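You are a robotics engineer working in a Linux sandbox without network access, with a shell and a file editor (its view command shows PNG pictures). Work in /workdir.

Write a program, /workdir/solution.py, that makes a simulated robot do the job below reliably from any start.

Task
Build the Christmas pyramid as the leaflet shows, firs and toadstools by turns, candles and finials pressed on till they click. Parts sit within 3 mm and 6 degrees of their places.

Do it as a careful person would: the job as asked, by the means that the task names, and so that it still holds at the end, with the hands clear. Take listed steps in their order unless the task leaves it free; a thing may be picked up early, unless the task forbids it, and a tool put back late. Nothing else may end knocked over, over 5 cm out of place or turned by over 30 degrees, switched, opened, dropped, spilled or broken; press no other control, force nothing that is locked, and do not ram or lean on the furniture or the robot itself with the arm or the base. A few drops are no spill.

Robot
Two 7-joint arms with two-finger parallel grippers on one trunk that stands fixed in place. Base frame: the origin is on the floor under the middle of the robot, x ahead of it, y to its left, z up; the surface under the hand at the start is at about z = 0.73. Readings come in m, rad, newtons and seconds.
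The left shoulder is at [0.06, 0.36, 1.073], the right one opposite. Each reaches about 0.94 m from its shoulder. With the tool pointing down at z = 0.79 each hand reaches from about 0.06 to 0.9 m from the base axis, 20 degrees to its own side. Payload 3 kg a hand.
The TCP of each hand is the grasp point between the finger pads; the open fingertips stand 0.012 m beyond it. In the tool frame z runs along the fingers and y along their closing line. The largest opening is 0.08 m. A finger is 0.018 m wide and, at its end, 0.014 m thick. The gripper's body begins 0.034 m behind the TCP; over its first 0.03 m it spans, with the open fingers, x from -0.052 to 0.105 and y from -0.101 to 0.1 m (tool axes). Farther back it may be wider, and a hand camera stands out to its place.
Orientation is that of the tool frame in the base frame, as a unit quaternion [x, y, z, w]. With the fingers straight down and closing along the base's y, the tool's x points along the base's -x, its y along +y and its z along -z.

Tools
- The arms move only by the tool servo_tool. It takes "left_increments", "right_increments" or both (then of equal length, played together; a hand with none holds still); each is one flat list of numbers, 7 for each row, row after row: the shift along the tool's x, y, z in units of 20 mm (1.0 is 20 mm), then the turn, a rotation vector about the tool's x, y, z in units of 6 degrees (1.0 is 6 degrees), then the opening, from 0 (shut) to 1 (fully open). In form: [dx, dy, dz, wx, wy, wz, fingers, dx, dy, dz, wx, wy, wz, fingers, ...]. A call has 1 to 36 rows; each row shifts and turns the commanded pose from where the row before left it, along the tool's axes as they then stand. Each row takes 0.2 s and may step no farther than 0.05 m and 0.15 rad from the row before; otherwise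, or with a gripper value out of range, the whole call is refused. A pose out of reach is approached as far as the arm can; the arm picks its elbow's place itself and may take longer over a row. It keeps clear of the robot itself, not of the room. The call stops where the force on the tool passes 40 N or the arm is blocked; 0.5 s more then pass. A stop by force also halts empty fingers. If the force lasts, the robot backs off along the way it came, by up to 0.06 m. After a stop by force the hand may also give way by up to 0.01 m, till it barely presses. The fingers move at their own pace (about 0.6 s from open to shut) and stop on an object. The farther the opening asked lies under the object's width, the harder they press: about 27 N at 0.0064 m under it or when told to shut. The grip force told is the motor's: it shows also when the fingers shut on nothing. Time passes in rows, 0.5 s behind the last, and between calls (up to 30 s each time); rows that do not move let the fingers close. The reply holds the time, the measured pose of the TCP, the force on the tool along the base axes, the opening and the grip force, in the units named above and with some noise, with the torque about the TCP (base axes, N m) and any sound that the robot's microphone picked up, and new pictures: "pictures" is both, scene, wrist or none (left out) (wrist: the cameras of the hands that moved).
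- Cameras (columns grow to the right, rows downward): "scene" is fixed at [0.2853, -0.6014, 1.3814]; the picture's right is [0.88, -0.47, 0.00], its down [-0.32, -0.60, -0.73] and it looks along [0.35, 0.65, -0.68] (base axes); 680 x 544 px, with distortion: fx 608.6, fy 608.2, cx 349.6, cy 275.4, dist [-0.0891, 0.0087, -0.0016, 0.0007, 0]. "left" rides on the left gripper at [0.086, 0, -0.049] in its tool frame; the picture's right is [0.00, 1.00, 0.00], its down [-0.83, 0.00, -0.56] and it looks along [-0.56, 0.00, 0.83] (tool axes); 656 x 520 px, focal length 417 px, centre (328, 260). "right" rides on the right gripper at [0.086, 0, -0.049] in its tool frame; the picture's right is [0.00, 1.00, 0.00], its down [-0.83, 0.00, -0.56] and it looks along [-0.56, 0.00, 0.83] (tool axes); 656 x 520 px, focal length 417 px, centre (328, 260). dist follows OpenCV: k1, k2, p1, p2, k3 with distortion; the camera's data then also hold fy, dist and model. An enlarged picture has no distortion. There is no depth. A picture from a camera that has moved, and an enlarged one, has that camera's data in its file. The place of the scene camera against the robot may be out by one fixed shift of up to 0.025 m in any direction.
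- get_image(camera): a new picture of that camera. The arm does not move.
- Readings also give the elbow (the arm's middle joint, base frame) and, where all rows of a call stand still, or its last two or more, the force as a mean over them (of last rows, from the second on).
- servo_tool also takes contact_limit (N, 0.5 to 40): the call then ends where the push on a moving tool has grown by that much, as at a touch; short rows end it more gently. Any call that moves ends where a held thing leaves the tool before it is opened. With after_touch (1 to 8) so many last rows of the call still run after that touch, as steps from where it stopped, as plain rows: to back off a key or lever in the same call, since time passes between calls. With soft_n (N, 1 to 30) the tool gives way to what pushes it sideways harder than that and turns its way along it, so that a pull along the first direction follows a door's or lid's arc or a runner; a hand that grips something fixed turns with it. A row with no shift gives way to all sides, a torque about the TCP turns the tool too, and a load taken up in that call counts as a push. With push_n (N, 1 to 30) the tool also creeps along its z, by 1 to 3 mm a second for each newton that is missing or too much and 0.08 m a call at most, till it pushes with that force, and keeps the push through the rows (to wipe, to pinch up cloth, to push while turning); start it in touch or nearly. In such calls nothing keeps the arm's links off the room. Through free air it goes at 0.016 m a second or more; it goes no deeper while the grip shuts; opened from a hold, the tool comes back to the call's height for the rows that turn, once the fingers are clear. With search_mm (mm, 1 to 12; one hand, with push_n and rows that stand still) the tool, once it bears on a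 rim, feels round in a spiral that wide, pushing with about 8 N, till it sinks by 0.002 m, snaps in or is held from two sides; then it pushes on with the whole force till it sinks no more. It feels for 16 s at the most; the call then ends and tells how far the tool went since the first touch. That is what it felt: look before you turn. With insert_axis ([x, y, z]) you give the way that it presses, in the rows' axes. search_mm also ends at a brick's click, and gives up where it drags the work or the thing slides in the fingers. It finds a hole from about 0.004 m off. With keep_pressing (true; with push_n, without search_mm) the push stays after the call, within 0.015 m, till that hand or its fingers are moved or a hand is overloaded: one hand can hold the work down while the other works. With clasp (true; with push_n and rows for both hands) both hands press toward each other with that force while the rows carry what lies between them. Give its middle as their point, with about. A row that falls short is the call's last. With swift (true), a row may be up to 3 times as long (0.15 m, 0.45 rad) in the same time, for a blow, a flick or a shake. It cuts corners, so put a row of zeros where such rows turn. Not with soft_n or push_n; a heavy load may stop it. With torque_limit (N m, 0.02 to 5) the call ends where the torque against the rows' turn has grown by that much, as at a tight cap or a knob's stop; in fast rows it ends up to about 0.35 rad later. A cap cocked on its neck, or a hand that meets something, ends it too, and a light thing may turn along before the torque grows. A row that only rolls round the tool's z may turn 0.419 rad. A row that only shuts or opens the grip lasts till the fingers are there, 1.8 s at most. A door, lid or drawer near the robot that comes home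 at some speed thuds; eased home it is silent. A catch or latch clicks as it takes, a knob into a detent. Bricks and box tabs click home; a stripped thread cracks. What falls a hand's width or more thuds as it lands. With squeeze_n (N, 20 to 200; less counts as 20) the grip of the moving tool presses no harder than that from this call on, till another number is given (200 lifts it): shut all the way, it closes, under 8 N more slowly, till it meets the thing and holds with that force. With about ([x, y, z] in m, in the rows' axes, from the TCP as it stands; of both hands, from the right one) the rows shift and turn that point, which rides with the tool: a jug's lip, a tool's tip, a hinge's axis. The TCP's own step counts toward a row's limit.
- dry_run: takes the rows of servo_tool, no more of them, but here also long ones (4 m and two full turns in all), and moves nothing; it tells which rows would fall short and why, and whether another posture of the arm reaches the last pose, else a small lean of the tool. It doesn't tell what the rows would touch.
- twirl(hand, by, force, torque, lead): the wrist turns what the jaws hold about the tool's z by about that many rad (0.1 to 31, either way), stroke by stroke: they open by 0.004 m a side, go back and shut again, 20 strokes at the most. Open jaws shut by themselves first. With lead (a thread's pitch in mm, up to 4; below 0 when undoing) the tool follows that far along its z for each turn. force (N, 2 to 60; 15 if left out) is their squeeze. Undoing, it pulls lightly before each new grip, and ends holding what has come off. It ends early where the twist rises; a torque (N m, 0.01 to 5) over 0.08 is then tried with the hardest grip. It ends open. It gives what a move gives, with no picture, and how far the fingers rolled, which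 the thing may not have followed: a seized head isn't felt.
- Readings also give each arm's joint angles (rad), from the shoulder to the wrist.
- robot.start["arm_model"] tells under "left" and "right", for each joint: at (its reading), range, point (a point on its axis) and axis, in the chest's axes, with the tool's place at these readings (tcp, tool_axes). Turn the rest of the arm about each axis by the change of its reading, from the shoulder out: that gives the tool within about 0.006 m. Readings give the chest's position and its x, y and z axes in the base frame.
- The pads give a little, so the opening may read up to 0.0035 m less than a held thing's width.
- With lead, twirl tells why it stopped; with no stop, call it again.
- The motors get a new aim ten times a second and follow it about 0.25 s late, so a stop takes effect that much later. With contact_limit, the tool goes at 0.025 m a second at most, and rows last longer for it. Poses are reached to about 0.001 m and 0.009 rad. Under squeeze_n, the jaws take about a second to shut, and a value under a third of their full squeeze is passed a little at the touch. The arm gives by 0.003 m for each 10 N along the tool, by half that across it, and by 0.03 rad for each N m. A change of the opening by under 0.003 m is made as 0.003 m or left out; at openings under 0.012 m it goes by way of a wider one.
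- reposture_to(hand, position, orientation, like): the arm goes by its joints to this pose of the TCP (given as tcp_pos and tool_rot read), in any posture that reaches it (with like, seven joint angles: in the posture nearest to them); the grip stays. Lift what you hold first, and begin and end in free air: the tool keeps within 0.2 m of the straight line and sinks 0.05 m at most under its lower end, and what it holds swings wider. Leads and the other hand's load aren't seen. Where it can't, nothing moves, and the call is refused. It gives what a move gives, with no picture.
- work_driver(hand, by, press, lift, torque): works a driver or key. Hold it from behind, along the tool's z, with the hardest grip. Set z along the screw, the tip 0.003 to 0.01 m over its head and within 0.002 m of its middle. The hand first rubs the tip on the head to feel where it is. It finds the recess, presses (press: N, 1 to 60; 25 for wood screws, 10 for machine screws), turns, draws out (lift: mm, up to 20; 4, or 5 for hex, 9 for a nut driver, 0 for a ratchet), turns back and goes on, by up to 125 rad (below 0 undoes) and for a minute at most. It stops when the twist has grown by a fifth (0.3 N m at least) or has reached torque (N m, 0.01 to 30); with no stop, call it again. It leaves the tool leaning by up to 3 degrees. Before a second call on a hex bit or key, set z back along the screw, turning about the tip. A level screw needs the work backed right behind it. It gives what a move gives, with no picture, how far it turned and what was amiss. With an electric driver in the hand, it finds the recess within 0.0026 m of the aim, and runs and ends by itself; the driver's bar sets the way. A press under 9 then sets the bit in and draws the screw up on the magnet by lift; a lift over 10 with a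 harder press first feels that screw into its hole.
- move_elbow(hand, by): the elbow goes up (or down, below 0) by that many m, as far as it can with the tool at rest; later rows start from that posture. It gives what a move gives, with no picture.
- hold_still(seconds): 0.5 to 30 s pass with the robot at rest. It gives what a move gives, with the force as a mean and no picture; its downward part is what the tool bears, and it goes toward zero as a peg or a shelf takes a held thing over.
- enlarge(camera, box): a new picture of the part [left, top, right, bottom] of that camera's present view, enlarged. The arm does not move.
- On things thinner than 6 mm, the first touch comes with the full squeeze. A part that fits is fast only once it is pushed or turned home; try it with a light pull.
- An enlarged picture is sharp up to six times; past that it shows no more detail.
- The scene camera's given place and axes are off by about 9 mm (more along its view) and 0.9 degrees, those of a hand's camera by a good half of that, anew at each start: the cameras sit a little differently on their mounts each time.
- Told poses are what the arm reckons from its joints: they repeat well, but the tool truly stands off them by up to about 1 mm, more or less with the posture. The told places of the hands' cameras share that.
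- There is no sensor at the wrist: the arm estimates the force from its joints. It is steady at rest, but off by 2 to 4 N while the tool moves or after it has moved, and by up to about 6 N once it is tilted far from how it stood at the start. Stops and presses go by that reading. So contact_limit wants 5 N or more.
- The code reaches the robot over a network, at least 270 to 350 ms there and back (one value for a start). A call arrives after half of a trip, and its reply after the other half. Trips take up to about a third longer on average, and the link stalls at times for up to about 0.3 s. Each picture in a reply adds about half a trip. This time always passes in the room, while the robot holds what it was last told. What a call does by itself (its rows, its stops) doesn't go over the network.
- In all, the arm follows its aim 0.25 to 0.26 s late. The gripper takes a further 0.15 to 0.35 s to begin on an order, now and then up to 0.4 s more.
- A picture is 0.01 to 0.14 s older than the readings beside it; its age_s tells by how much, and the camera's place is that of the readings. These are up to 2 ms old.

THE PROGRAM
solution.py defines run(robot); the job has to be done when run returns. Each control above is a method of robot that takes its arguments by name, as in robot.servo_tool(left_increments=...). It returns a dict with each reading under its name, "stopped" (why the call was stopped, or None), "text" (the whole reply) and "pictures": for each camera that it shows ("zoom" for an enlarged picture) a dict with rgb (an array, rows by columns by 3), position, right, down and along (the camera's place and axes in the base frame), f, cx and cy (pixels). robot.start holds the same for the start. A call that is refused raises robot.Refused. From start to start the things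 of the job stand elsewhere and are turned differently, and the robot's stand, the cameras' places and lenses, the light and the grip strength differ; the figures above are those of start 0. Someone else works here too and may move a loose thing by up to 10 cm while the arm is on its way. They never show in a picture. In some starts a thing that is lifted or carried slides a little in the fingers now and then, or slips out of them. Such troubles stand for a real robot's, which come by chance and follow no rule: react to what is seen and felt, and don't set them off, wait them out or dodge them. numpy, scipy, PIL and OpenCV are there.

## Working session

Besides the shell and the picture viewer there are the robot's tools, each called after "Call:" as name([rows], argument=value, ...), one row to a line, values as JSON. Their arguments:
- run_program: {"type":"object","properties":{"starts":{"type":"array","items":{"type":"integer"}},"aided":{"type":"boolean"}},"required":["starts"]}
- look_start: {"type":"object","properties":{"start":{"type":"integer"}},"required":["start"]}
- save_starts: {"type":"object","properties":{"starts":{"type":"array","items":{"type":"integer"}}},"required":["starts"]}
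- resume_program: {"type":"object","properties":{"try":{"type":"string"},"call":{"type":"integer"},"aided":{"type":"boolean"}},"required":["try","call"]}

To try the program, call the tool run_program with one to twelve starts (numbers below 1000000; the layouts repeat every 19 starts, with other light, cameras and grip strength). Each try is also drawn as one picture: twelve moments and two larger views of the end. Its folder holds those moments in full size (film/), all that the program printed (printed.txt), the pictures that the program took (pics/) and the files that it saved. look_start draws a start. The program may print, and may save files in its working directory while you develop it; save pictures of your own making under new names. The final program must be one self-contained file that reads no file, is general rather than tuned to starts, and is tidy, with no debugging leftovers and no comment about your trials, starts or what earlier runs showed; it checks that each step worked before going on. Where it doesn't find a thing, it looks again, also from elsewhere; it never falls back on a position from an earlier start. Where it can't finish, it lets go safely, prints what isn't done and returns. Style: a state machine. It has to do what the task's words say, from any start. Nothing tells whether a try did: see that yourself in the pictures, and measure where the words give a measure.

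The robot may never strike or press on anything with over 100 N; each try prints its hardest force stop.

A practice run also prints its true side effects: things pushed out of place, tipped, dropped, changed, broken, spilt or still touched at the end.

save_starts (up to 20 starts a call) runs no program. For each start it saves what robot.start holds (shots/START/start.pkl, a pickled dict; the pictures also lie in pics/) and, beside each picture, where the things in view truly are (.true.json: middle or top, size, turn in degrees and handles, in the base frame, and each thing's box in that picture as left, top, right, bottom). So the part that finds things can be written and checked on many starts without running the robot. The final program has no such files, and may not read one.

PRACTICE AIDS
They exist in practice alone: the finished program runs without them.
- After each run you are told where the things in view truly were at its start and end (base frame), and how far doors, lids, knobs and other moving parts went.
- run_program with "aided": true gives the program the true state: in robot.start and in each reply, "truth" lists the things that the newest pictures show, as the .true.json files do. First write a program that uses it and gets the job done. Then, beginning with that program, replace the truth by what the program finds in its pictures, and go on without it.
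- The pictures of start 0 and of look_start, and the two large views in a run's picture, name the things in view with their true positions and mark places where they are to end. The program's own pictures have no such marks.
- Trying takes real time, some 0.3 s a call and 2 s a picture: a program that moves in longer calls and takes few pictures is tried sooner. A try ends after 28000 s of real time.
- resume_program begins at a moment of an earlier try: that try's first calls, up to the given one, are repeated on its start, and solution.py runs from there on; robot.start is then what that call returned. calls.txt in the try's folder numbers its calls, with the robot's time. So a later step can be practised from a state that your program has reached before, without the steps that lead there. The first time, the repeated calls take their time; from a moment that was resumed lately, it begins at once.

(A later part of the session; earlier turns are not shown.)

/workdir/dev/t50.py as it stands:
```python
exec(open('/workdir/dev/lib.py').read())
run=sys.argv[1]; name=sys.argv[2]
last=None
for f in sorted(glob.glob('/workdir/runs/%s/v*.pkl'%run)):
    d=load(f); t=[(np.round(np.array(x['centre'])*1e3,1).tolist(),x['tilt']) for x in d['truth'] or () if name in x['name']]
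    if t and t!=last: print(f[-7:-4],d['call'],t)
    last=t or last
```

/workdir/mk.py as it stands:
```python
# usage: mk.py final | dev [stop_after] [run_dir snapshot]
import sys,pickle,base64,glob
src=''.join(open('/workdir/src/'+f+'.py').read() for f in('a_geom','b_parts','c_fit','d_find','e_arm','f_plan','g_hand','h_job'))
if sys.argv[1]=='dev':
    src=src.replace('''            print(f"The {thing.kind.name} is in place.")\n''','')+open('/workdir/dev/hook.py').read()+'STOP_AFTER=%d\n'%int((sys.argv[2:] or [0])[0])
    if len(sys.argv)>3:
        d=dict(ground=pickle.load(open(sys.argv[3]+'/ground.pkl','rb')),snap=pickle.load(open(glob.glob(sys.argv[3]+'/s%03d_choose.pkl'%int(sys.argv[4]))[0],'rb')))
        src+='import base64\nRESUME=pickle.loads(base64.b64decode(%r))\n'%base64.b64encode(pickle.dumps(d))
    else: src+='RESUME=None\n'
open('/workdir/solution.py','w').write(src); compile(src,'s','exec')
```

Call:
run_program(starts=[356,357,358,416,403,408], aided=true)

```text
start 356: the program ran to its end; ended at 721 s after 295 calls; force stops 0; side effects: none; picture: runs/040_start356/film.png
truly, at the start (base frame, m): pyramid foot middle [0.74, 0.155, 0.752], turned -90.0 degrees; pyramid turntable middle [0.792, 0.342, 0.829], turned -45.0 degrees; little fir middle [0.743, 0.593, 0.739], turned -14.0 degrees; toadstool middle [0.67, 0.385, 0.761], turned -90.0 degrees; little fir middle [0.674, 0.495, 0.768], turned 136.0 degrees; toadstool middle [0.652, 0.299, 0.761], turned -149.0 degrees; cross beam middle [0.605, 0.41, 0.754], turned -90.0 degrees; turned pillar middle [0.667, -0.02, 0.814], turned -92.0 degrees; turned pillar middle [0.602, -0.018, 0.814], turned -92.0 degrees; vane wheel middle [0.757, -0.132, 0.774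], turned -92.0 degrees; red finial middle [0.584, -0.102, 0.749], turned 138.0 degrees; red finial middle [0.594, -0.285, 0.739], turned -132.0 degrees; pyramid candle middle [0.647, -0.074, 0.775], turned -92.0 degrees; pyramid candle middle [0.645, -0.118, 0.775], turned -92.0 degrees; pyramid candle middle [0.644, -0.162, 0.775], turned -92.0 degrees; pyramid candle middle [0.643, -0.206, 0.775], turned -92.0 degrees
truly, at the end (base frame, m): pyramid foot middle [0.64, 0.132, 0.752], turned -9.0 degrees; pyramid turntable middle [0.64, 0.132, 0.843], turned 73.0 degrees; little fir middle [0.671, 0.148, 0.81], turned -154.0 degrees; toadstool middle [0.656, 0.101, 0.803], turned -150.0 degrees; little fir middle [0.609, 0.116, 0.81], turned -104.0 degrees; toadstool middle [0.624, 0.163, 0.804], turned -74.0 degrees; cross beam middle [0.64, 0.132, 0.884], turned 171.0 degrees; turned pillar middle [0.711, 0.121, 0.829], turned -62.0 degrees; turned pillar middle [0.569, 0.144, 0.829], turned -107.0 degrees; vane wheel middle [0.64, 0.132, 0.94], turned -77.0 degrees; red finial middle [0.569, 0.144, 0.902], turned 163.0 degrees; red finial middle [0.711, 0.121, 0.902], turned -79.0 degrees; pyramid candle middle [0.595, 0.194, 0.791], turned -90.0 degrees; pyramid candle middle [0.702, 0.177, 0.791], turned -122.0 degrees; pyramid candle middle [0.685, 0.07, 0.791], turned -33.0 degrees; pyramid candle middle [0.578, 0.087, 0.791], turned -77.0 degrees
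The pyramid is built.
sim 721 real 1135 cpu 157 calls 295 views 94

start 357: the program ran to its end; ended at 760 s after 312 calls; force stops 0; side effects: none; picture: runs/040_start357/film.png
truly, at the start (base frame, m): pyramid foot middle [0.753, 0.07, 0.752], turned -6.0 degrees; pyramid turntable middle [0.793, 0.28, 0.829], turned -56.0 degrees; little fir middle [0.653, 0.397, 0.768], turned -129.0 degrees; toadstool middle [0.627, 0.255, 0.761], turned -86.0 degrees; little fir middle [0.661, 0.339, 0.768], turned -91.0 degrees; toadstool middle [0.597, 0.178, 0.743], turned -13.0 degrees; cross beam middle [0.803, 0.388, 0.746], turned 177.0 degrees; turned pillar middle [0.666, -0.107, 0.814], turned -89.0 degrees; turned pillar middle [0.601, -0.109, 0.814], turned -89.0 degrees; vane wheel middle [0.762, -0.215, 0.774], turned -89.0 degrees; red finial middle [0.538, -0.199, 0.739], turned 117.0 degrees; red finial middle [0.581, -0.299, 0.749], turned 123.0 degrees; pyramid candle middle [0.648, -0.163, 0.775], turned -89.0 degrees; pyramid candle middle [0.649, -0.207, 0.775], turned -89.0 degrees; pyramid candle middle [0.651, -0.251, 0.775], turned -89.0 degrees; pyramid candle middle [0.652, -0.294, 0.775], turned -89.0 degrees
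truly, at the end (base frame, m): pyramid foot middle [0.641, 0.039, 0.752], turned -12.0 degrees; pyramid turntable middle [0.64, 0.04, 0.843], turned -17.0 degrees; little fir middle [0.624, 0.07, 0.81], turned -75.0 degrees; toadstool middle [0.61, 0.023, 0.803], turned 103.0 degrees; little fir middle [0.656, 0.009, 0.81], turned -51.0 degrees; toadstool middle [0.671, 0.055, 0.804], turned -97.0 degrees; cross beam middle [0.641, 0.039, 0.884], turned 168.0 degrees; turned pillar middle [0.57, 0.054, 0.828], turned -85.0 degrees; turned pillar middle [0.711, 0.024, 0.828], turned -75.0 degrees; vane wheel middle [0.64, 0.04, 0.94], turned -58.0 degrees; red finial middle [0.711, 0.024, 0.902], turned 99.0 degrees; red finial middle [0.57, 0.054, 0.902], turned 175.0 degrees; pyramid candle middle [0.705, 0.081, 0.791], turned -133.0 degrees; pyramid candle middle [0.599, 0.103, 0.791], turned -16.0 degrees; pyramid candle middle [0.577, -0.003, 0.791], turned -137.0 degrees; pyramid candle middle [0.683, -0.025, 0.791], turned -28.0 degrees
The pyramid is built.
sim 760 real 1155 cpu 151 calls 312 views 95

start 358: the program ran to its end; ended at 733 s after 303 calls; force stops 0; side effects: none; picture: runs/040_start358/film.png
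truly, at the start (base frame, m): pyramid foot middle [0.811, 0.041, 0.752], turned -95.0 degrees; pyramid turntable middle [0.843, 0.312, 0.829], turned 61.0 degrees; little fir middle [0.784, 0.459, 0.758], turned 108.0 degrees; toadstool middle [0.716, 0.274, 0.761], turned -86.0 degrees; little fir middle [0.685, 0.398, 0.768], turned 30.0 degrees; toadstool middle [0.763, 0.196, 0.761], turned 162.0 degrees; cross beam middle [0.667, 0.268, 0.754], turned -90.0 degrees; turned pillar middle [0.719, -0.121, 0.814], turned -93.0 degrees; turned pillar middle [0.654, -0.118, 0.814], turned -93.0 degrees; vane wheel middle [0.807, -0.235, 0.774], turned -93.0 degrees; red finial middle [0.6, -0.169, 0.739], turned 116.0 degrees; red finial middle [0.633, -0.297, 0.749], turned -91.0 degrees; pyramid candle middle [0.697, -0.175, 0.775], turned -93.0 degrees; pyramid candle middle [0.695, -0.219, 0.775], turned -93.0 degrees; pyramid candle middle [0.693, -0.263, 0.775], turned -93.0 degrees; pyramid candle middle [0.691, -0.307, 0.775], turned -93.0 degrees
truly, at the end (base frame, m): pyramid foot middle [0.694, 0.034, 0.752], turned 166.0 degrees; pyramid turntable middle [0.694, 0.034, 0.843], turned -148.0 degrees; little fir middle [0.686, 0.0, 0.81], turned -101.0 degrees; toadstool middle [0.661, 0.042, 0.804], turned -102.0 degrees; little fir middle [0.702, 0.068, 0.81], turned 134.0 degrees; toadstool middle [0.728, 0.026, 0.803], turned 59.0 degrees; cross beam middle [0.694, 0.034, 0.884], turned -14.0 degrees; turned pillar middle [0.764, 0.017, 0.828], turned -109.0 degrees; turned pillar middle [0.624, 0.052, 0.828], turned -93.0 degrees; vane wheel middle [0.695, 0.034, 0.94], turned -78.0 degrees; red finial middle [0.764, 0.017, 0.902], turned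 169.0 degrees; red finial middle [0.624, 0.052, 0.902], turned 168.0 degrees; pyramid candle middle [0.759, 0.074, 0.791], turned -123.0 degrees; pyramid candle middle [0.654, 0.1, 0.791], turned -153.0 degrees; pyramid candle middle [0.629, -0.005, 0.791], turned -35.0 degrees; pyramid candle middle [0.733, -0.031, 0.791], turned -65.0 degrees
The pyramid is built.
sim 732 real 1142 cpu 149 calls 303 views 97

start 416: the program ran to its end; ended at 792 s after 329 calls; force stops 0; side effects: none; picture: runs/040_start416/film.png
truly, at the start (base frame, m): pyramid foot middle [0.752, -0.004, 0.752], turned -86.0 degrees; pyramid turntable middle [0.775, 0.251, 0.829], turned -25.0 degrees; little fir middle [0.738, 0.424, 0.739], turned 14.0 degrees; toadstool middle [0.655, 0.237, 0.761], turned -90.0 degrees; little fir middle [0.638, 0.299, 0.768], turned 59.0 degrees; toadstool middle [0.732, 0.126, 0.743], turned 3.0 degrees; cross beam middle [0.59, 0.263, 0.754], turned -90.0 degrees; turned pillar middle [0.694, -0.165, 0.814], turned -87.0 degrees; turned pillar middle [0.629, -0.169, 0.814], turned -87.0 degrees; vane wheel middle [0.793, -0.269, 0.774], turned -87.0 degrees; red finial middle [0.63, -0.291, 0.749], turned 108.0 degrees; red finial middle [0.596, -0.427, 0.739], turned -126.0 degrees; pyramid candle middle [0.678, -0.221, 0.775], turned -87.0 degrees; pyramid candle middle [0.681, -0.265, 0.775], turned -87.0 degrees; pyramid candle middle [0.683, -0.309, 0.775], turned -87.0 degrees; pyramid candle middle [0.686, -0.353, 0.775], turned -87.0 degrees
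truly, at the end (base frame, m): pyramid foot middle [0.641, -0.019, 0.752], turned 170.0 degrees; pyramid turntable middle [0.641, -0.019, 0.843], turned 3.0 degrees; little fir middle [0.666, -0.042, 0.81], turned -42.0 degrees; toadstool middle [0.617, -0.045, 0.803], turned -106.0 degrees; little fir middle [0.615, 0.004, 0.81], turned 148.0 degrees; toadstool middle [0.664, 0.007, 0.804], turned -11.0 degrees; cross beam middle [0.641, -0.019, 0.884], turned 170.0 degrees; turned pillar middle [0.712, -0.032, 0.828], turned -72.0 degrees; turned pillar middle [0.57, -0.006, 0.828], turned -87.0 degrees; vane wheel middle [0.64, -0.019, 0.94], turned -72.0 degrees; red finial middle [0.712, -0.032, 0.902], turned -103.0 degrees; red finial middle [0.57, -0.006, 0.902], turned 152.0 degrees; pyramid candle middle [0.598, 0.044, 0.791], turned -58.0 degrees; pyramid candle middle [0.704, 0.025, 0.791], turned -177.0 degrees; pyramid candle middle [0.685, -0.082, 0.791], turned -27.0 degrees; pyramid candle middle [0.579, -0.063, 0.791], turned -72.0 degrees
The pyramid is built.
sim 792 real 1204 cpu 158 calls 329 views 99

start 403: the program ran to its end; ended at 756 s after 319 calls; force stops 0; side effects: none; picture: runs/040_start403/film.png
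truly, at the start (base frame, m): pyramid foot middle [0.8, 0.151, 0.752], turned 13.0 degrees; pyramid turntable middle [0.867, 0.369, 0.829], turned -166.0 degrees; little fir middle [0.83, 0.56, 0.758], turned -6.0 degrees; toadstool middle [0.739, 0.394, 0.761], turned 71.0 degrees; little fir middle [0.749, 0.448, 0.768], turned 144.0 degrees; toadstool middle [0.761, 0.327, 0.761], turned -90.0 degrees; cross beam middle [0.695, 0.401, 0.754], turned -90.0 degrees; turned pillar middle [0.76, -0.015, 0.814], turned -90.0 degrees; turned pillar middle [0.695, -0.015, 0.814], turned -90.0 degrees; vane wheel middle [0.853, -0.125, 0.774], turned -90.0 degrees; red finial middle [0.703, -0.112, 0.749], turned 33.0 degrees; red finial middle [0.694, -0.199, 0.749], turned 99.0 degrees; pyramid candle middle [0.741, -0.07, 0.775], turned -90.0 degrees; pyramid candle middle [0.741, -0.114, 0.775], turned -90.0 degrees; pyramid candle middle [0.741, -0.158, 0.775], turned -90.0 degrees; pyramid candle middle [0.741, -0.202, 0.775], turned -90.0 degrees
truly, at the end (base frame, m): pyramid foot middle [0.739, 0.139, 0.752], turned -8.0 degrees; pyramid turntable middle [0.739, 0.139, 0.843], turned -108.0 degrees; little fir middle [0.708, 0.123, 0.81], turned 23.0 degrees; toadstool middle [0.723, 0.17, 0.803], turned 56.0 degrees; little fir middle [0.77, 0.155, 0.81], turned 143.0 degrees; toadstool middle [0.755, 0.108, 0.804], turned 14.0 degrees; cross beam middle [0.739, 0.139, 0.884], turned 172.0 degrees; turned pillar middle [0.668, 0.149, 0.829], turned -94.0 degrees; turned pillar middle [0.811, 0.129, 0.829], turned -59.0 degrees; vane wheel middle [0.739, 0.139, 0.94], turned -75.0 degrees; red finial middle [0.668, 0.149, 0.902], turned 165.0 degrees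; red finial middle [0.811, 0.129, 0.902], turned -113.0 degrees; pyramid candle middle [0.693, 0.2, 0.791], turned -104.0 degrees; pyramid candle middle [0.8, 0.185, 0.791], turned -149.0 degrees; pyramid candle middle [0.785, 0.078, 0.791], turned -51.0 degrees; pyramid candle middle [0.678, 0.093, 0.791], turned -60.0 degrees
approach: the foot lies 66 mm and 3 degrees off
The pyramid is built.
sim 756 real 1157 cpu 142 calls 319 views 100

start 408: the program ran to its end; ended at 711 s after 300 calls; force stops 0; side effects: none; picture: runs/040_start408/film.png
truly, at the start (base frame, m): pyramid foot middle [0.717, 0.103, 0.752], turned -88.0 degrees; pyramid turntable middle [0.767, 0.374, 0.829], turned -90.0 degrees; little fir middle [0.648, 0.501, 0.758], turned -122.0 degrees; toadstool middle [0.67, 0.335, 0.761], turned -90.0 degrees; little fir middle [0.67, 0.385, 0.768], turned -90.0 degrees; toadstool middle [0.619, 0.197, 0.743], turned 11.0 degrees; cross beam middle [0.605, 0.36, 0.754], turned -90.0 degrees; turned pillar middle [0.659, -0.057, 0.814], turned -87.0 degrees; turned pillar middle [0.594, -0.06, 0.814], turned -87.0 degrees; vane wheel middle [0.759, -0.161, 0.774], turned -87.0 degrees; red finial middle [0.599, -0.16, 0.749], turned 119.0 degrees; red finial middle [0.58, -0.335, 0.739], turned -120.0 degrees; pyramid candle middle [0.643, -0.113, 0.775], turned -87.0 degrees; pyramid candle middle [0.646, -0.157, 0.775], turned -87.0 degrees; pyramid candle middle [0.649, -0.2, 0.775], turned -87.0 degrees; pyramid candle middle [0.651, -0.244, 0.775], turned -87.0 degrees
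truly, at the end (base frame, m): pyramid foot middle [0.73, 0.09, 0.752], turned -9.0 degrees; pyramid turntable middle [0.73, 0.09, 0.843], turned -31.0 degrees; little fir middle [0.764, 0.098, 0.81], turned -135.0 degrees; toadstool middle [0.739, 0.056, 0.804], turned 120.0 degrees; little fir middle [0.696, 0.081, 0.81], turned 31.0 degrees; toadstool middle [0.722, 0.123, 0.803], turned 42.0 degrees; cross beam middle [0.73, 0.089, 0.884], turned 171.0 degrees; turned pillar middle [0.66, 0.101, 0.829], turned -86.0 degrees; turned pillar middle [0.801, 0.078, 0.829], turned -86.0 degrees; vane wheel middle [0.73, 0.09, 0.94], turned -57.0 degrees; pyramid candle middle [0.686, 0.152, 0.791], turned -114.0 degrees; pyramid candle middle [0.792, 0.134, 0.791], turned -86.0 degrees; pyramid candle middle [0.775, 0.028, 0.791], turned -100.0 degrees; pyramid candle middle [0.669, 0.045, 0.791], turned -71.0 degrees
The pyramid is built.
sim 711 real 1083 cpu 137 calls 300 views 94
```

```bash
cd /workdir; for r in runs/040_*; do echo $r snaps $(grep -c 'heard.*snap' $r/log.txt) pops $(grep -c 'pop' $r/log.txt) thud $(grep -c 'thud' $r/log.txt) trouble $(grep -c TROUBLE $r/log.txt) feel $(grep -c FEEL $r/log.txt) tamp $(grep -c ^TAMP $r/log.txt) twist $(grep -c ^TWIST $r/log.txt) shove $(grep -c ^SHOVE $r/log.txt); done; grep plan runs/040_start416/log.txt; grep plan runs/040_start408/log.txt
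```

```text
runs/040_start356 snaps 6 pops 0 thud 0 trouble 0 feel 0 tamp 0 twist 1 shove 0
runs/040_start357 snaps 6 pops 0 thud 0 trouble 0 feel 0 tamp 0 twist 1 shove 0
runs/040_start358 snaps 6 pops 0 thud 0 trouble 0 feel 1 tamp 0 twist 1 shove 0
runs/040_start403 snaps 6 pops 0 thud 0 trouble 1 feel 1 tamp 0 twist 1 shove 0
runs/040_start408 snaps 6 pops 0 thud 0 trouble 0 feel 0 tamp 0 twist 1 shove 0
runs/040_start416 snaps 6 pops 0 thud 0 trouble 0 feel 0 tamp 0 twist 2 shove 0
  plan foot left cost 0.3 twist 0 spot tilts 15/15 low at [-0.5 -0.5 38.9] open 28
  plan turntable left cost 0.1 twist 0 slot tilts 0/0 low at [  0.   0. 157.] open 18
  plan fir left cost 1.3 twist 0 slot tilts 30/30 low at [-1.5  0.  23.6] open 37
  plan toadstool right cost 1.2 twist 0 slot tilts 30/30 low at [-7.   0.  29.6] open 39
  plan turntable right cost 2.8 twist -45 spot tilts 2/2 low at [  0.   0. 157.] open 18
  plan fir left cost 2.8 twist 0 slot tilts 22/75 up at [-8.4  0.  21.8] open 37
  plan toadstool left cost 2.2 twist 0 spot tilts 11/7 up at [-5.9  0.  27.8] open 39
  plan turntable left cost 1.2 twist 90 spot tilts 2/2 low at [  0.   0. 157.] open 18
  plan toadstool left cost 1.2 twist 0 slot tilts 37/45 low at [-7.6  0.  29.1] open 39
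  plan pillar right cost 0.2 twist 0 slot tilts 0/0 low at [  0.   0. 120.] open 31
  plan pillar right cost 0.1 twist 0 slot tilts 0/0 low at [  0.   0. 120.] open 31
  plan candle right cost 0.3 twist 0 slot tilts 15/15 low at [-0.8  0.  55.9] open 26
  plan candle right cost 0.2 twist 0 slot tilts 15/15 low at [-0.8  0.  55.9] open 26
  plan candle right cost 0.4 twist 0 slot tilts 30/30 up at [-1.5  0.  55.6] open 26
  plan candle left cost 1.5 twist 0 slot tilts 45/45 up at [-2.1  0.  55.1] open 26
  plan finial right cost 3.2 twist 0 slot tilts 2/90 up at [-8.5  0.  13.5] open 31
  plan finial right cost 3.3 twist 0 slot tilts 9/75 low at [-8.4  0.  16.3] open 31
  plan vane wheel right cost 0.2 twist 0 slot tilts 0/0 low at [ 0.  0. 39.] open 32
  plan foot left cost 0.2 twist 0 spot tilts 0/0 low at [ 0.  0. 38.] open 28
  plan turntable left cost 0.1 twist 0 slot tilts 0/0 low at [  0.   0. 157.] open 18
  plan fir left cost 1.2 twist 0 slot tilts 30/30 low at [-1.5  0.  23.6] open 37
  plan toadstool left cost 0.9 twist 0 slot tilts 30/30 low at [-4.5  0.  29.6] open 39
  plan turntable left cost 1.6 twist 90 spot tilts 2/2 low at [  0.   0. 157.] open 18
  plan fir left cost 1.6 twist 0 slot tilts 30/30 up at [-1.5  0.  23.6] open 37
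  plan toadstool left cost 1.7 twist 0 slot tilts 6/75 up at [-5.9  0.  27.8] open 39
  plan pillar left cost 0.2 twist 0 slot tilts 0/0 low at [  0.   0. 120.] open 31
  plan pillar left cost 0.2 twist 0 slot tilts 15/15 low at [ -0.8   0.  119.9] open 31
  plan candle left cost 0.2 twist 0 slot tilts 15/15 low at [-0.8  0.  55.9] open 26
  plan candle left cost 0.3 twist 0 slot tilts 15/15 low at [-0.8  0.  55.9] open 26
  plan candle right cost 0.3 twist 0 slot tilts 15/15 low at [-0.8  0.  55.9] open 26
  plan candle right cost 0.5 twist 0 slot tilts 30/30 low at [-1.5  0.  55.6] open 26
  plan finial right cost 2.9 twist 0 slot tilts 1/90 up at [-8.5  0.  13.5] open 31
  plan finial right cost 3.7 twist 0 slot tilts 13/90 up at [-8.5  0.  15.5] open 31
  plan vane wheel right cost 0.3 twist 0 slot tilts 15/15 low at [-0.8  0.  40.2] open 32
```

View /workdir/runs/040_start408/film.png

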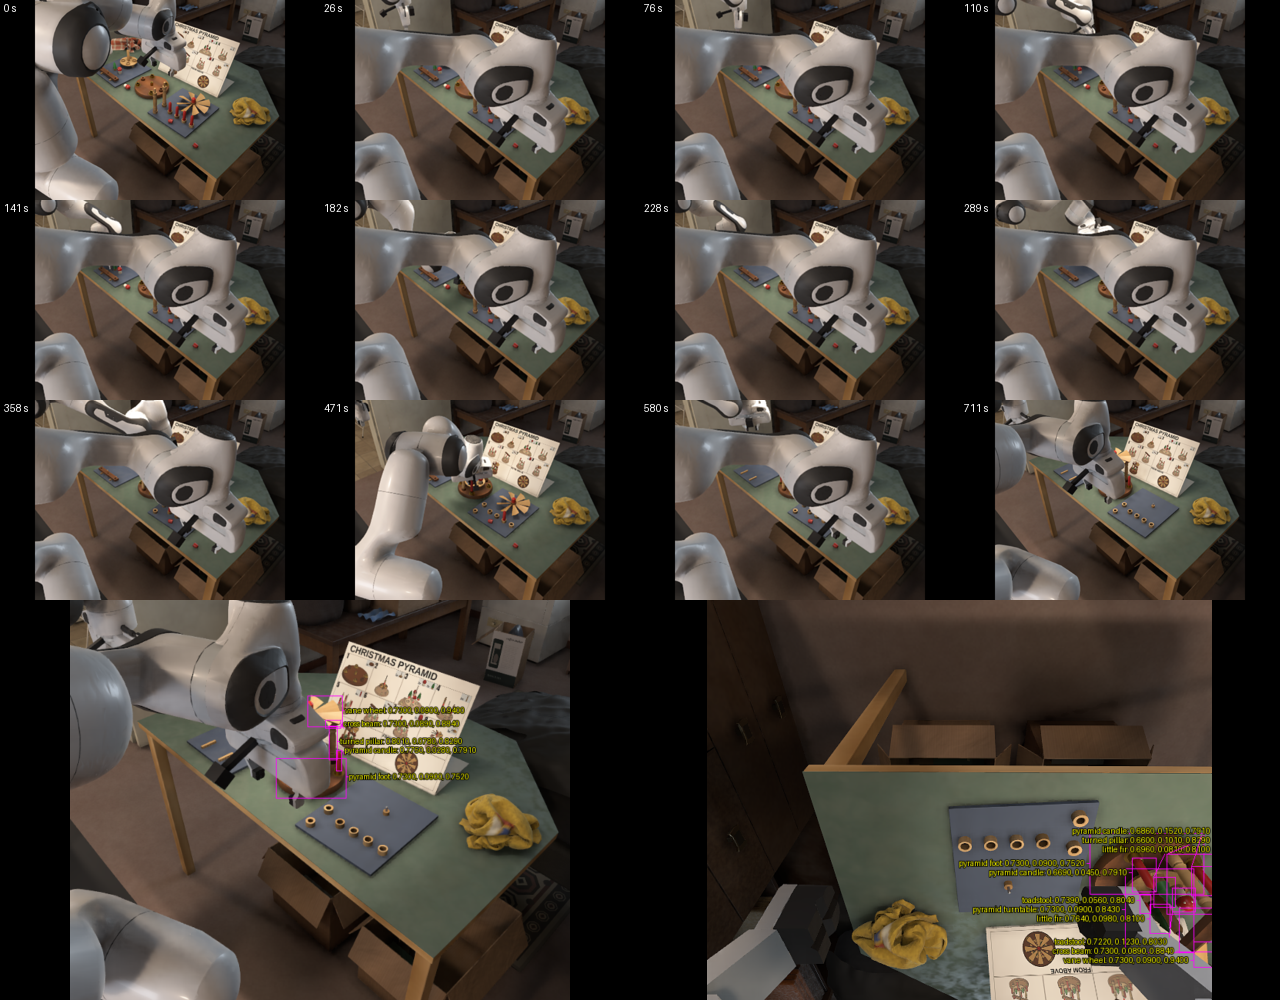

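```bash
cd /workdir; export OMP_NUM_THREADS=1 OPENBLAS_NUM_THREADS=1; python3 dev/t50.py runs/040_start408 "red finial" 2>&1 | tail -8; ls runs/040_start408/v09*; cat dev/t58.py; python3 dev/t58.py runs/040_start408 93 94
```

```text
runs/040_start408/v090.pkl
runs/040_start408/v091.pkl
runs/040_start408/v092.pkl
runs/040_start408/v093.pkl
runs/040_start408/v094.pkl
exec(open('/workdir/dev/lib.py').read())
run=sys.argv[1]
tile([RV(run,int(n)).rgb[:,:,::-1] for n in sys.argv[2:]],3,sc=0.9)Traceback (most recent call last):
  File "/workdir/dev/t58.py", line 3, in <module>
    tile([RV(run,int(n)).rgb[:,:,::-1] for n in sys.argv[2:]],3,sc=0.9)
          ~~^^^^^^^^^^^^
  File "<string>", line 7, in RV
  File "<string>", line 4, in load
FileNotFoundError: [Errno 2] No such file or directory: '/workdir/runs/runs/040_start408/v093.pkl'
```

```bash
cd /workdir; export OMP_NUM_THREADS=1 OPENBLAS_NUM_THREADS=1; python3 dev/t50.py 040_start408 "red finial" 2>&1 | tail -6; python3 dev/t58.py 040_start408 93 94; cat dev/lib.py
```

```text
082 253 [([656.0, 102.0, 953.0], 1), ([580.0, -335.0, 739.0], 104)]
083 254 [([659.0, 101.0, 918.0], 0), ([580.0, -335.0, 739.0], 104)]
084 259 [([660.0, 101.0, 902.0], 0), ([580.0, -335.0, 739.0], 104)]
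086 271 [([660.0, 101.0, 902.0], 0), ([803.0, 74.0, 954.0], 1)]
087 272 [([660.0, 101.0, 902.0], 0), ([802.0, 78.0, 917.0], 0)]
088 277 [([660.0, 101.0, 902.0], 0), ([801.0, 78.0, 902.0], 0)]
import pickle,sys,time,glob,zlib,types
for _f in ('a_geom','b_parts','c_fit','d_find','e_arm','f_plan','g_hand','h_job'): exec(open(f'/workdir/src/{_f}.py').read())
np.set_printoptions(precision=1,suppress=True,linewidth=170)
def load(f): return pickle.load(open(f,'rb'))
KN={'pyramid foot':FOOT,'pyramid turntable':TURNTABLE,'little fir':FIR,'toadstool':TOADSTOOL,'cross beam':BEAM,'turned pillar':PILLAR,'vane wheel':VANE,'red finial':FINIAL,'pyramid candle':CANDLE}
def RV(run,n,mount=None,cast=None):
    d=load('/workdir/runs/%s/v%03d.pkl'%(run,n)); pic=dict(d['pic']); pic['rgb']=cv2.imdecode(pic['rgb'],1)
    v=View(pic,d['opening'],d['mount'] if mount is None else mount,d['cast'] if cast is None else cast,d.get('bias',np.zeros(3))); v.truth=d['truth']; v.n=n; v.call=d['call']; v.mount=d['mount']; return v
def draw(view,bodies,others=(),sc=1,col=(0,255,255)):
    im=cv2.resize(view.rgb[:,:,::-1],None,fx=sc,fy=sc,interpolation=cv2.INTER_CUBIC).copy()
    for b in bodies:
        l,n,_=visible_edges(b,view,list(bodies)+list(others),most=500)
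        for u in (view.project(apply(b.pose,l))+.5)*sc-.5:
            x,y=int(round(u[0])),int(round(u[1]))
            if 0<=x<im.shape[1] and 0<=y<im.shape[0]: im[y,x]=col
    return im
def tile(ims,cols,f='/workdir/view/a.png',sc=1):
    ims=[cv2.resize(i,None,fx=sc,fy=sc,interpolation=cv2.INTER_AREA) for i in ims]; ims+=[ims[0]*0]*(-len(ims)%cols)
    cv2.imwrite(f,np.vstack([np.hstack(ims[i:i+cols]) for i in range(0,len(ims),cols)]))
PAL=np.array([(0,0,0),(0,0,255),(0,255,0),(80,200,255),(20,70,140),(255,255,255),(200,90,60),(70,110,70)],np.float32)
def classes(v): return np.uint8(v.colours@PAL)
def scene_of(run,snapfile):
    S=load(glob.glob('/workdir/runs/%s/%s*.pkl'%(run,snapfile))[0]); sc=Scene(Ground.__new__(Ground)); sc.ground.__dict__=pickle.loads(zlib.decompress(load('/workdir/runs/%s/ground.pkl'%run)))
    K={k.name:k for k in Scene.KINDS}; sc.things=[Thing(K[n],p) for n,p,_,_ in S['things']]; sc.built=[sc.things[i] for i in S['built']]
    for t,(_,_,_,sl) in zip(sc.things,S['things']): t.slot=sl and Slot(sc.things[sl[0]],sl[1]/MM,sl[2])
    for t,p in zip(sc.things,S.get('potted',())): t.shape=t.kind.potted if p else t.shape
    sc.rings=[Thing(RING,p) for p in S.get('rings',())]
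    for t,f in zip(sc.things,S.get('fast',())): t.fast=f
    for t in sc.things: t.pose=pose(t.pose[:3,3],turn(rotvec(t.pose[:3,:3])))
    sc.ground.offboard=cv2.distanceTransform(1-sc.ground.boards,cv2.DIST_L2,5)*Ground.CELL
    return sc,S
def raw(run):
    if not run.startswith('00'): return [[load('runs/%s/v%03d.pkl'%(run,n)) for n in r] for r in(range(3,8),range(8,13))]
    return [[load(f'runs/{run}/{h}{k}.pkl') for k in range(5)] for h in HANDS]
def pic(d):
    p=dict(d['pic'])
    if np.ndim(p['rgb'])<3: p['rgb']=cv2.imdecode(p['rgb'],1)
    return p
def survey(run):
    import os
    R=raw(run); T=list({(t['name'],*t['centre']):t for h in R for d in h for t in d['truth'] if t['name'] in KN}.values()); tf=[t for t in T if 'foot' in t['name']][0]; cal=[]; f='/tmp/cal_%s.pkl'%run
    if os.path.exists(f): cal=load(f)
    else:
        for h in R:
            vs=[View(pic(d),d['opening']) for d in h[:2]]; b=Body(FOOT.shape,pose((*tf['centre'][:2],.73))@spin(tf['yaw']*DEG)); seat_by_fingers(vs); M,q=seat_by_foot(vs,b); cal.append((M,b.pose[:3,3],vs[0].cast))
        pickle.dump(cal,open(f,'wb'))
    mid=np.mean([c[1] for c in cal],0)
    return [View(pic(d),d['opening'],M,c,mid-p) for h,(M,p,c) in zip(R,cal) for d in h],T
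def crop(v,p,bodies=(),r=28,sc=5):
    u=v.project(np.array(p))
    if not v.inside(u,r): return None
    im=draw(v,list(bodies),sc=sc); x,y=(u*sc).astype(int); return im[y-r*sc:y+r*sc,x-r*sc:x+r*sc]
def ceil_overlay(im,v,g,sc=1):
    for lvl,col in((.735,(255,200,0)),(.745,(255,0,255))):
        m=np.uint8(g.ceiling>lvl); e=m-cv2.erode(m,np.ones((3,3))); P=g.points[e>0].copy(); P[:,2]=g.ceiling[e>0]
        for u in v.project(P)*sc:
            if np.abs(u).max()<5000: cv2.circle(im,(int(u[0]),int(u[1])),1,col,-1)
    return im
def hands_of(sc,S,start):
    H=[Hand(types.SimpleNamespace(start=load('/workdir/shots/%d/start.pkl'%(start%19))),h) for h in HANDS]
    for h,(j,m,c,g,l,w,jw) in zip(H,S['hands']):
        h.joints=j; h.tool=h.aim=h.chain.forward(j)[0][0]; h.grasp=g; h.load=None if l is None else sc.things[l]; h.opening=w if h.load else jw; h.trust=3
    return H,Planner(sc,H)
def terr(t,truth):
    c=apply(t.pose,t.kind.middle); tt=[x for x in truth if KN.get(x['name']) is t.kind]
    if not tt: return ''
    x=min(tt,key=lambda x:norm(c-x['centre'])); return 'err %s tilt %.0f/%d'%((c-x['centre'])*1e3,angle_between(UP,t.pose[:3,2])/DEG,x['tilt'])
```

View /workdir/view/a.png

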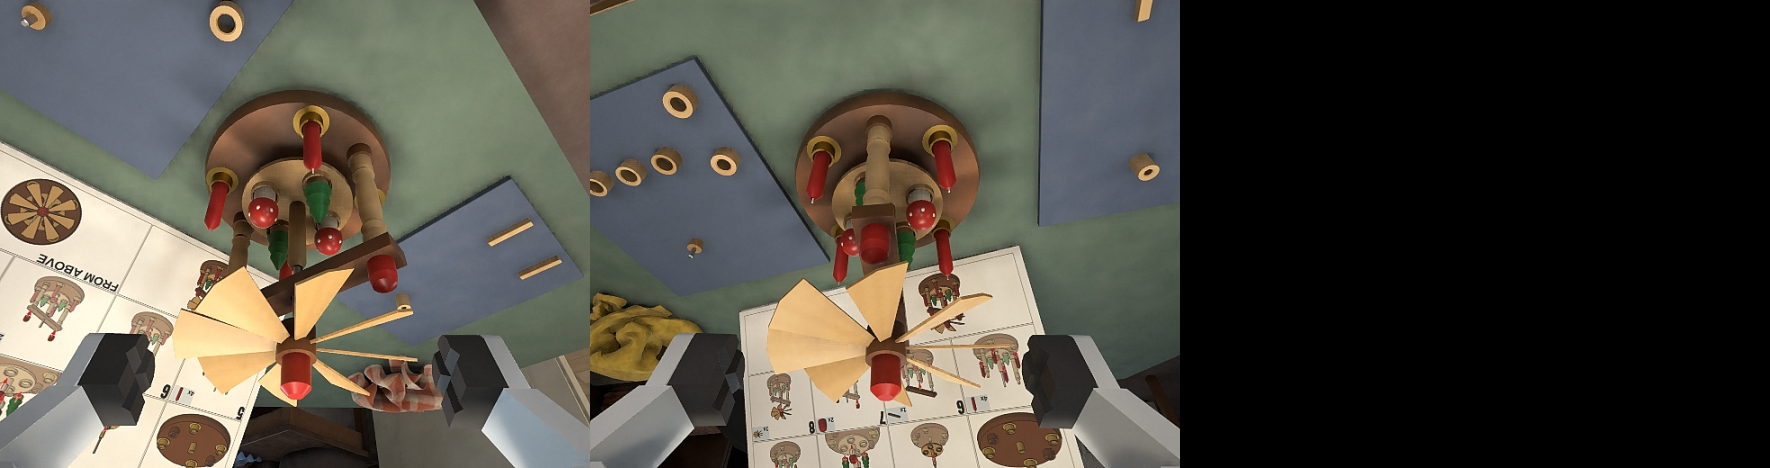

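```bash
cd /workdir; grep -n "pop" runs/039_start351/log.txt; ls runs/039_start351/s2[4-9]*choose*; awk '/call 241 /{f=1} f' runs/039_start351/log.txt | grep -v "swing\|height" | cut -c1-200 | head -90; grep -n "def loosen" -A10 src/d_find.py
```

```text
681:   #260 servo r rows 1 lim None -> z 169.6 F [0.1, -0.7, -3.2] open 27.0  ['heard: pop']
runs/039_start351/s241_choose.pkl
runs/039_start351/s261_choose.pkl
runs/039_start351/s280_choose.pkl
runs/039_start351/s285_choose.pkl
runs/039_start351/s298_choose.pkl
CHECK t=586 call 241 view 79
    sight v79 True q 0.85 [ 0.4 -0.2 -0.1] err [-0.4 -0.2 -0.2] tilt 0/0 z0 0 tt lean [ 0.1 -0.1] yaw 149
    refit v79 q 0.96 [-0.8 -1.8  0.1] [-1.   0.2 -0.2] err [-0.9  0.3 -0.4] tilt 1/0 z0 148
   beam err [-0.9  0.3 -0.4] tilt 1/0 z0 148
   off slot [-0.3  0.1 -0.1]
CHOOSE t=586 call 241 view 79
  plan finial right cost 2.9 twist 0 slot tilts 2/90 up at [-8.5  0.  13.5] open 31
APPROACH t=586 call 241 view 79
   #247 servo r rows 1 lim None -> z 78.3 F [1.1, 0.5, 1.1] open 31.2  
    confirm finial v[80] score 0.93 moved [-1.1 -3.9 -0.9] 
   finial err [ 1.  -1.4 -0.6] tilt 91/90 z0 8
LOWER t=602 call 247 view 80
   #248 servo r rows 12 lim 8 -> z 26.8 F [0.6, -1.2, 1.2] open 31.2  
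GRIP t=605 call 248 view 80
   #249 servo r rows 1 lim None -> z 26.7 F [0.8, -1.2, 1.3] open 18.0  
LIFT t=607 call 249 view 80
   #250 servo r rows 6 lim None -> z 76.7 F [1.2, -0.2, -0.4] open 18.0  
CONVEY t=609 call 250 view 80
AIM t=616 call 253 view 80
   #254 servo r rows 1 lim None -> z 223.4 F [0.2, -1.7, -3.2] open 18.0  
    refit v81 q 0.93 [ 0.7 -0.  -1. ] [0.  0.9 0. ] err [ 0.1  0.2 -1.5] tilt 1/1 z0 212
    sight v81 True q 0.90 [ 0.9 -0.7 -0.5] err [ 0.5 -0.9 -0.8] tilt 0/0 z0 0 tt lean [-0.3  0.3] yaw 147
    lag [ 0.  -0.1 -0.3] off [-1.8  0.7 51.8]
   #255 servo r rows 8 lim 8 -> z 188.7 F [0.4, -1.9, -2.4] open 18.0  
    refit v82 q 0.92 [ 0.1 -0.  -0.1] [ 0.  -0.3  0.1] err [-0.   0.1 -1.2] tilt 0/0 z0 177
    sight v82 True q 0.93 [-0.2  0.1 -0. ] err [ 0.2 -0.9 -0.8] tilt 0/0 z0 0 tt lean [-0.   0.4] yaw 149
    lag [ 0.   0.3 -1. ] off [ 0.1 -0.2 17.1]
INSERT t=620 call 255 view 82
   #256 servo r rows 9 lim 8 -> z 172.6 F [1.6, -2.0, 0.8] open 18.0  
PRESS t=623 call 256 view 82
   #257 servo r rows 6 lim 31.2 -> z 170.4 F [-0.4, -3.3, 10.0] open 18.0  
   #258 servo r rows 8 lim 22.0 -> z 169.1 F [-2.5, -4.0, 28.7] open 18.0  ['heard: snap']
RELEASE t=628 call 258 view 82
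   #259 servo r rows 3 lim None -> z 169.1 F [-0.6, -3.0, 19.1] open 18.0  
   #260 servo r rows 1 lim None -> z 169.6 F [0.1, -0.7, -3.2] open 27.0  ['heard: pop']
   #261 servo r rows 8 lim None -> z 209.2 F [0.5, -2.4, -5.0] open 27.0  
CHECK t=634 call 261 view 83
    sight v83 True q 0.92 [ 0.2 -0.2 -0. ] err [-0.6 -1.1 -0.8] tilt 0/0 z0 0 tt lean [-0.2  0.5] yaw 149
    refit v83 q 0.87 [ 1.2 -1.1  1.5] [-0.1 -1.5 -0.3] err [-0.2  0.3 -1.3] tilt 2/0 z0 161
   finial err [-0.2  0.3 -1.3] tilt 2/0 z0 161
   off slot [0.4 0.7 1. ]
CHOOSE t=634 call 261 view 83
  plan finial right cost 3.7 twist 0 slot tilts 12/90 up at [-8.5  0.  13.5] open 31
APPROACH t=634 call 261 view 83
   #265 servo r rows 1 lim None -> z 68.0 F [-0.4, 1.0, 0.4] open 30.9  
    confirm finial v[84] score 0.94 moved [-1.   1.  -1.3] 
   finial err [-1.1  3.  -0.7] tilt 105/104 z0 -4
LOWER t=644 call 265 view 84
   #266 servo r rows 12 lim 8 -> z 17.0 F [-0.1, -0.3, 1.5] open 30.9  
GRIP t=648 call 266 view 84
   #267 servo r rows 1 lim None -> z 16.3 F [1.0, -1.2, 0.7] open 18.0  
LIFT t=649 call 267 view 84
   #268 servo r rows 6 lim None -> z 66.4 F [-1.4, -0.4, 0.8] open 18.0  
CONVEY t=651 call 268 view 84
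AIM t=660 call 272 view 84
   #273 servo r rows 1 lim None -> z 223.1 F [-6.4, -1.2, -2.9] open 18.0  
    refit v85 q 0.93 [ 0.5 -0.1 -1.7] [ 0.   1.8 -0.1] err [ 0.3  0.8 -1.3] tilt 2/1 z0 211
    sight v85 True q 0.93 [ 0.4  1.6 -0.1] err [-0.1  0.5 -0.9] tilt 0/0 z0 0 tt lean [ 0.  -1.1] yaw 155
    lag [ 0.4 -0.2 -0.4] off [-1.3 -1.7 51.1]
   #274 servo r rows 8 lim 8 -> z 188.4 F [-5.3, -2.2, -3.9] open 18.0  
    refit v86 q 0.93 [-0.  0. -0.] [-0.  -0.2 -0.1] err [-0.2  0.3 -1.2] tilt 0/0 z0 177
    sight v86 True q 0.94 [-0.5 -1.1 -0.7] err [-0.6 -0.5 -1.6] tilt 0/0 z0 0 tt lean [ 0.7 -0.2] yaw 155
    lag [ 0.1  0.5 -0.2] off [ 0.2  0.6 17. ]
INSERT t=664 call 274 view 86
   #275 servo r rows 9 lim 8 -> z 173.0 F [-6.0, -1.2, 1.2] open 18.0  
PRESS t=667 call 275 view 86
   #276 servo r rows 6 lim 30.8 -> z 170.5 F [-6.9, -0.1, 10.0] open 18.0  
   #277 servo r rows 8 lim 22.0 -> z 169.0 F [-6.6, -1.7, 24.7] open 18.0  
RELEASE t=672 call 277 view 86
   #278 servo r rows 3 lim None -> z 169.0 F [-6.0, -1.5, 19.1] open 18.0  
   #279 servo r rows 1 lim None -> z 169.4 F [-5.4, -2.4, -0.2] open 27.0  
   #280 servo r rows 8 lim None -> z 207.2 F [-5.8, -1.3, -2.9] open 27.0  
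CHECK t=678 call 280 view 87
    sight v87 True q 0.93 [-0.2  0.7  0.3] err [-0.8  0.  -1.3] tilt 0/0 z0 0 tt lean [ 0.3 -0.8] yaw 158
    refit v87 q 0.84 [ 1.   0.  -0.6] [ 0.  -0.3 -0.3] err [-0.8  0.5 -2.1] tilt 0/0 z0 161
   finial err [-0.8  0.5 -2.1] tilt 0/0 z0 161
   off slot [ 0.3 -0.8  1. ]
CHOOSE t=678 call 280 view 87
  plan finial right cost 0.5 twist 0 slot tilts 90/90 up at [-3.   0.  31.8] open 0
APPROACH t=678 call 280 view 87
   #281 servo r rows 1 lim None -> z 207.4 F [-6.2, -1.4, -2.7] open 0.0  
   #283 servo r rows 1 lim None -> z 241.4 F [-6.0, 0.2, -4.0] open 0.0  
    sight v88 True q 0.87 [-0.6  1.3 -2.1] err [-1.4  1.4 -3.4] tilt 0/0 z0 0 tt lean [ 0.2 -1. ] yaw 157
   finial err [-1.7  2.2 -4.8] tilt 0/0 z0 161
TAMP t=683 call 283 view 88
   #284 servo r rows 23 lim 32 -> z 191.8 F [-5.4, -2.4, 25.2] open 0.0  ['heard: snap']
   #285 servo r rows 6 lim None -> z 221.0 F [-6.6, -0.8, -2.2] open 0.0  
CHOOSE t=691 call 285 view 89
  plan vane wheel right cost 0.3 twist 0 slot tilts 15/15 low at [-0.8  0.  40.2] open 32
APPROACH t=691 call 285 view 89
596:    def loosen(self, point):
597-        """Takes it that the clicking parts at about the height of the point may have come out of their catches."""
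598-        for thing in self.built:
599-            if thing.kind.clicks and abs(thing.heart[2] - point[2]) < 0.05:
600-                thing.fast = False
601-
602-    def build_in(self, thing, slot):
603-        thing.slot = slot
604-        self.built.append(thing)
```

```bash
cd /workdir; python3 mk.py dev 0 runs/039_start351 241
```

```text
(no output)
```

Call:
resume_program(try="runs/039_start351", call=241, aided=true)

```text
start 351: the program ran to its end; ended at 736 s after 65 calls; force stops 0; side effects: none; picture: runs/041_start351/film.png
truly, at the start (base frame, m): pyramid foot middle [0.717, 0.103, 0.752], turned -88.0 degrees; pyramid turntable middle [0.767, 0.374, 0.829], turned -90.0 degrees; little fir middle [0.648, 0.501, 0.758], turned -122.0 degrees; toadstool middle [0.67, 0.335, 0.761], turned -90.0 degrees; little fir middle [0.67, 0.385, 0.768], turned -90.0 degrees; toadstool middle [0.619, 0.197, 0.743], turned 11.0 degrees; cross beam middle [0.605, 0.36, 0.754], turned -90.0 degrees; turned pillar middle [0.659, -0.056, 0.814], turned -87.0 degrees; turned pillar middle [0.594, -0.06, 0.814], turned -87.0 degrees; vane wheel middle [0.759, -0.161, 0.774], turned -87.0 degrees; red finial middle [0.599, -0.16, 0.749], turned 119.0 degrees; red finial middle [0.58, -0.335, 0.739], turned -120.0 degrees; pyramid candle middle [0.643, -0.112, 0.775], turned -87.0 degrees; pyramid candle middle [0.646, -0.156, 0.775], turned -87.0 degrees; pyramid candle middle [0.649, -0.2, 0.775], turned -87.0 degrees; pyramid candle middle [0.651, -0.244, 0.775], turned -87.0 degrees
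truly, at the end (base frame, m): pyramid foot middle [0.73, 0.091, 0.752], turned -10.0 degrees; pyramid turntable middle [0.729, 0.09, 0.843], turned -31.0 degrees; little fir middle [0.763, 0.099, 0.81], turned -152.0 degrees; toadstool middle [0.738, 0.056, 0.804], turned 121.0 degrees; little fir middle [0.695, 0.082, 0.81], turned 30.0 degrees; toadstool middle [0.721, 0.124, 0.803], turned 41.0 degrees; cross beam middle [0.73, 0.091, 0.884], turned 170.0 degrees; turned pillar middle [0.659, 0.103, 0.829], turned -86.0 degrees; turned pillar middle [0.801, 0.078, 0.829], turned -87.0 degrees; vane wheel middle [0.729, 0.091, 0.94], turned -57.0 degrees; red finial middle [0.659, 0.103, 0.902], turned 156.0 degrees; pyramid candle middle [0.686, 0.153, 0.791], turned -115.0 degrees; pyramid candle middle [0.792, 0.134, 0.791], turned -86.0 degrees; pyramid candle middle [0.773, 0.028, 0.791], turned -101.0 degrees; pyramid candle middle [0.667, 0.047, 0.791], turned -70.0 degrees
The pyramid is built.
sim 735 real 193 cpu 16 calls 65 views 17
```

```bash
cd /workdir; grep -v "swing\|height" runs/041_start351/log.txt | grep "heard\|^TAMP\|^PRESS\|^RELEASE\|lim 3\|lim 2\|plan\|rows [13] lim None" | cut -c1-170; export OMP_NUM_THREADS=1; python3 dev/t50.py 041_start351 "red finial" | tail -4
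```

```text
  plan finial right cost 2.9 twist 0 slot tilts 2/90 up at [-8.5  0.  13.5] open 31
   #6 servo r rows 1 lim None -> z 77.8 F [-0.6, -0.7, 0.2] open 31.2  
   #8 servo r rows 1 lim None -> z 27.0 F [0.5, 0.5, 2.6] open 18.0  
   #13 servo r rows 1 lim None -> z 223.6 F [0.2, -3.6, -4.5] open 18.0  
PRESS t=624 call 15 view 4
   #16 servo r rows 6 lim 32.0 -> z 170.8 F [-0.1, -2.0, 10.2] open 18.0  ['heard: snap']
RELEASE t=626 call 16 view 4
   #18 servo r rows 1 lim None -> z 170.7 F [0.6, -1.7, -3.6] open 27.0  
  plan finial right cost 3.9 twist 0 slot tilts 12/90 up at [-8.5  0.  15.5] open 31
   #23 servo r rows 1 lim None -> z 67.4 F [-1.0, -1.4, 0.1] open 30.9  
   #25 servo r rows 1 lim None -> z 16.3 F [-0.9, -0.2, -1.0] open 18.0  
   #31 servo r rows 1 lim None -> z 224.3 F [-4.7, -1.6, -2.9] open 18.0  
PRESS t=665 call 33 view 8
   #34 servo r rows 6 lim 32.0 -> z 174.2 F [-6.5, -1.6, 8.5] open 18.0  
   #35 servo r rows 8 lim 23.5 -> z 169.0 F [-7.5, -1.0, 20.1] open 18.0  
RELEASE t=669 call 35 view 8
   #36 servo r rows 3 lim None -> z 169.1 F [-5.9, -0.5, 12.5] open 18.0  
   #37 servo r rows 1 lim None -> z 169.3 F [-6.2, -1.4, -2.0] open 27.0  
  plan finial right cost 0.8 twist 0 slot tilts 88/88 up at [-3.   0.  31.8] open 0
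   #39 servo r rows 1 lim None -> z 211.9 F [-5.3, -1.2, -3.9] open 0.0  
   #41 servo r rows 1 lim None -> z 239.6 F [-6.9, -1.6, -3.2] open 0.0  
TAMP t=679 call 41 view 10
   #42 servo r rows 23 lim 32 -> z 192.0 F [-5.4, -3.7, 25.7] open 0.0  ['heard: snap']
  plan vane wheel right cost 0.3 twist 0 slot tilts 15/15 low at [-0.8  0.  40.2] open 32
   #46 servo r rows 1 lim None -> z 110.4 F [1.0, 0.4, 0.0] open 32.1  
   #48 servo r rows 1 lim None -> z 60.7 F [0.6, -1.2, 0.3] open 19.2  
   #52 servo r rows 1 lim None -> z 274.7 F [0.5, -1.2, 0.6] open 19.2  
RELEASE t=713 call 54 view 14
   #55 servo r rows 1 lim None -> z 225.7 F [0.3, -1.7, 1.3] open 28.2  
   #58 servo r rows 1 lim None -> z 289.9 F [-1.1, 0.0, -0.6] open 80.1  
007 31 [([659.0, 103.0, 902.0], 0), ([800.0, 77.0, 953.0], 1)]
008 32 [([659.0, 103.0, 902.0], 0), ([801.0, 78.0, 918.0], 0)]
009 38 [([658.0, 103.0, 902.0], 0), ([800.0, 78.0, 903.0], 0)]
011 43 [([659.0, 103.0, 902.0], 0), ([801.0, 78.0, 902.0], 0)]
```

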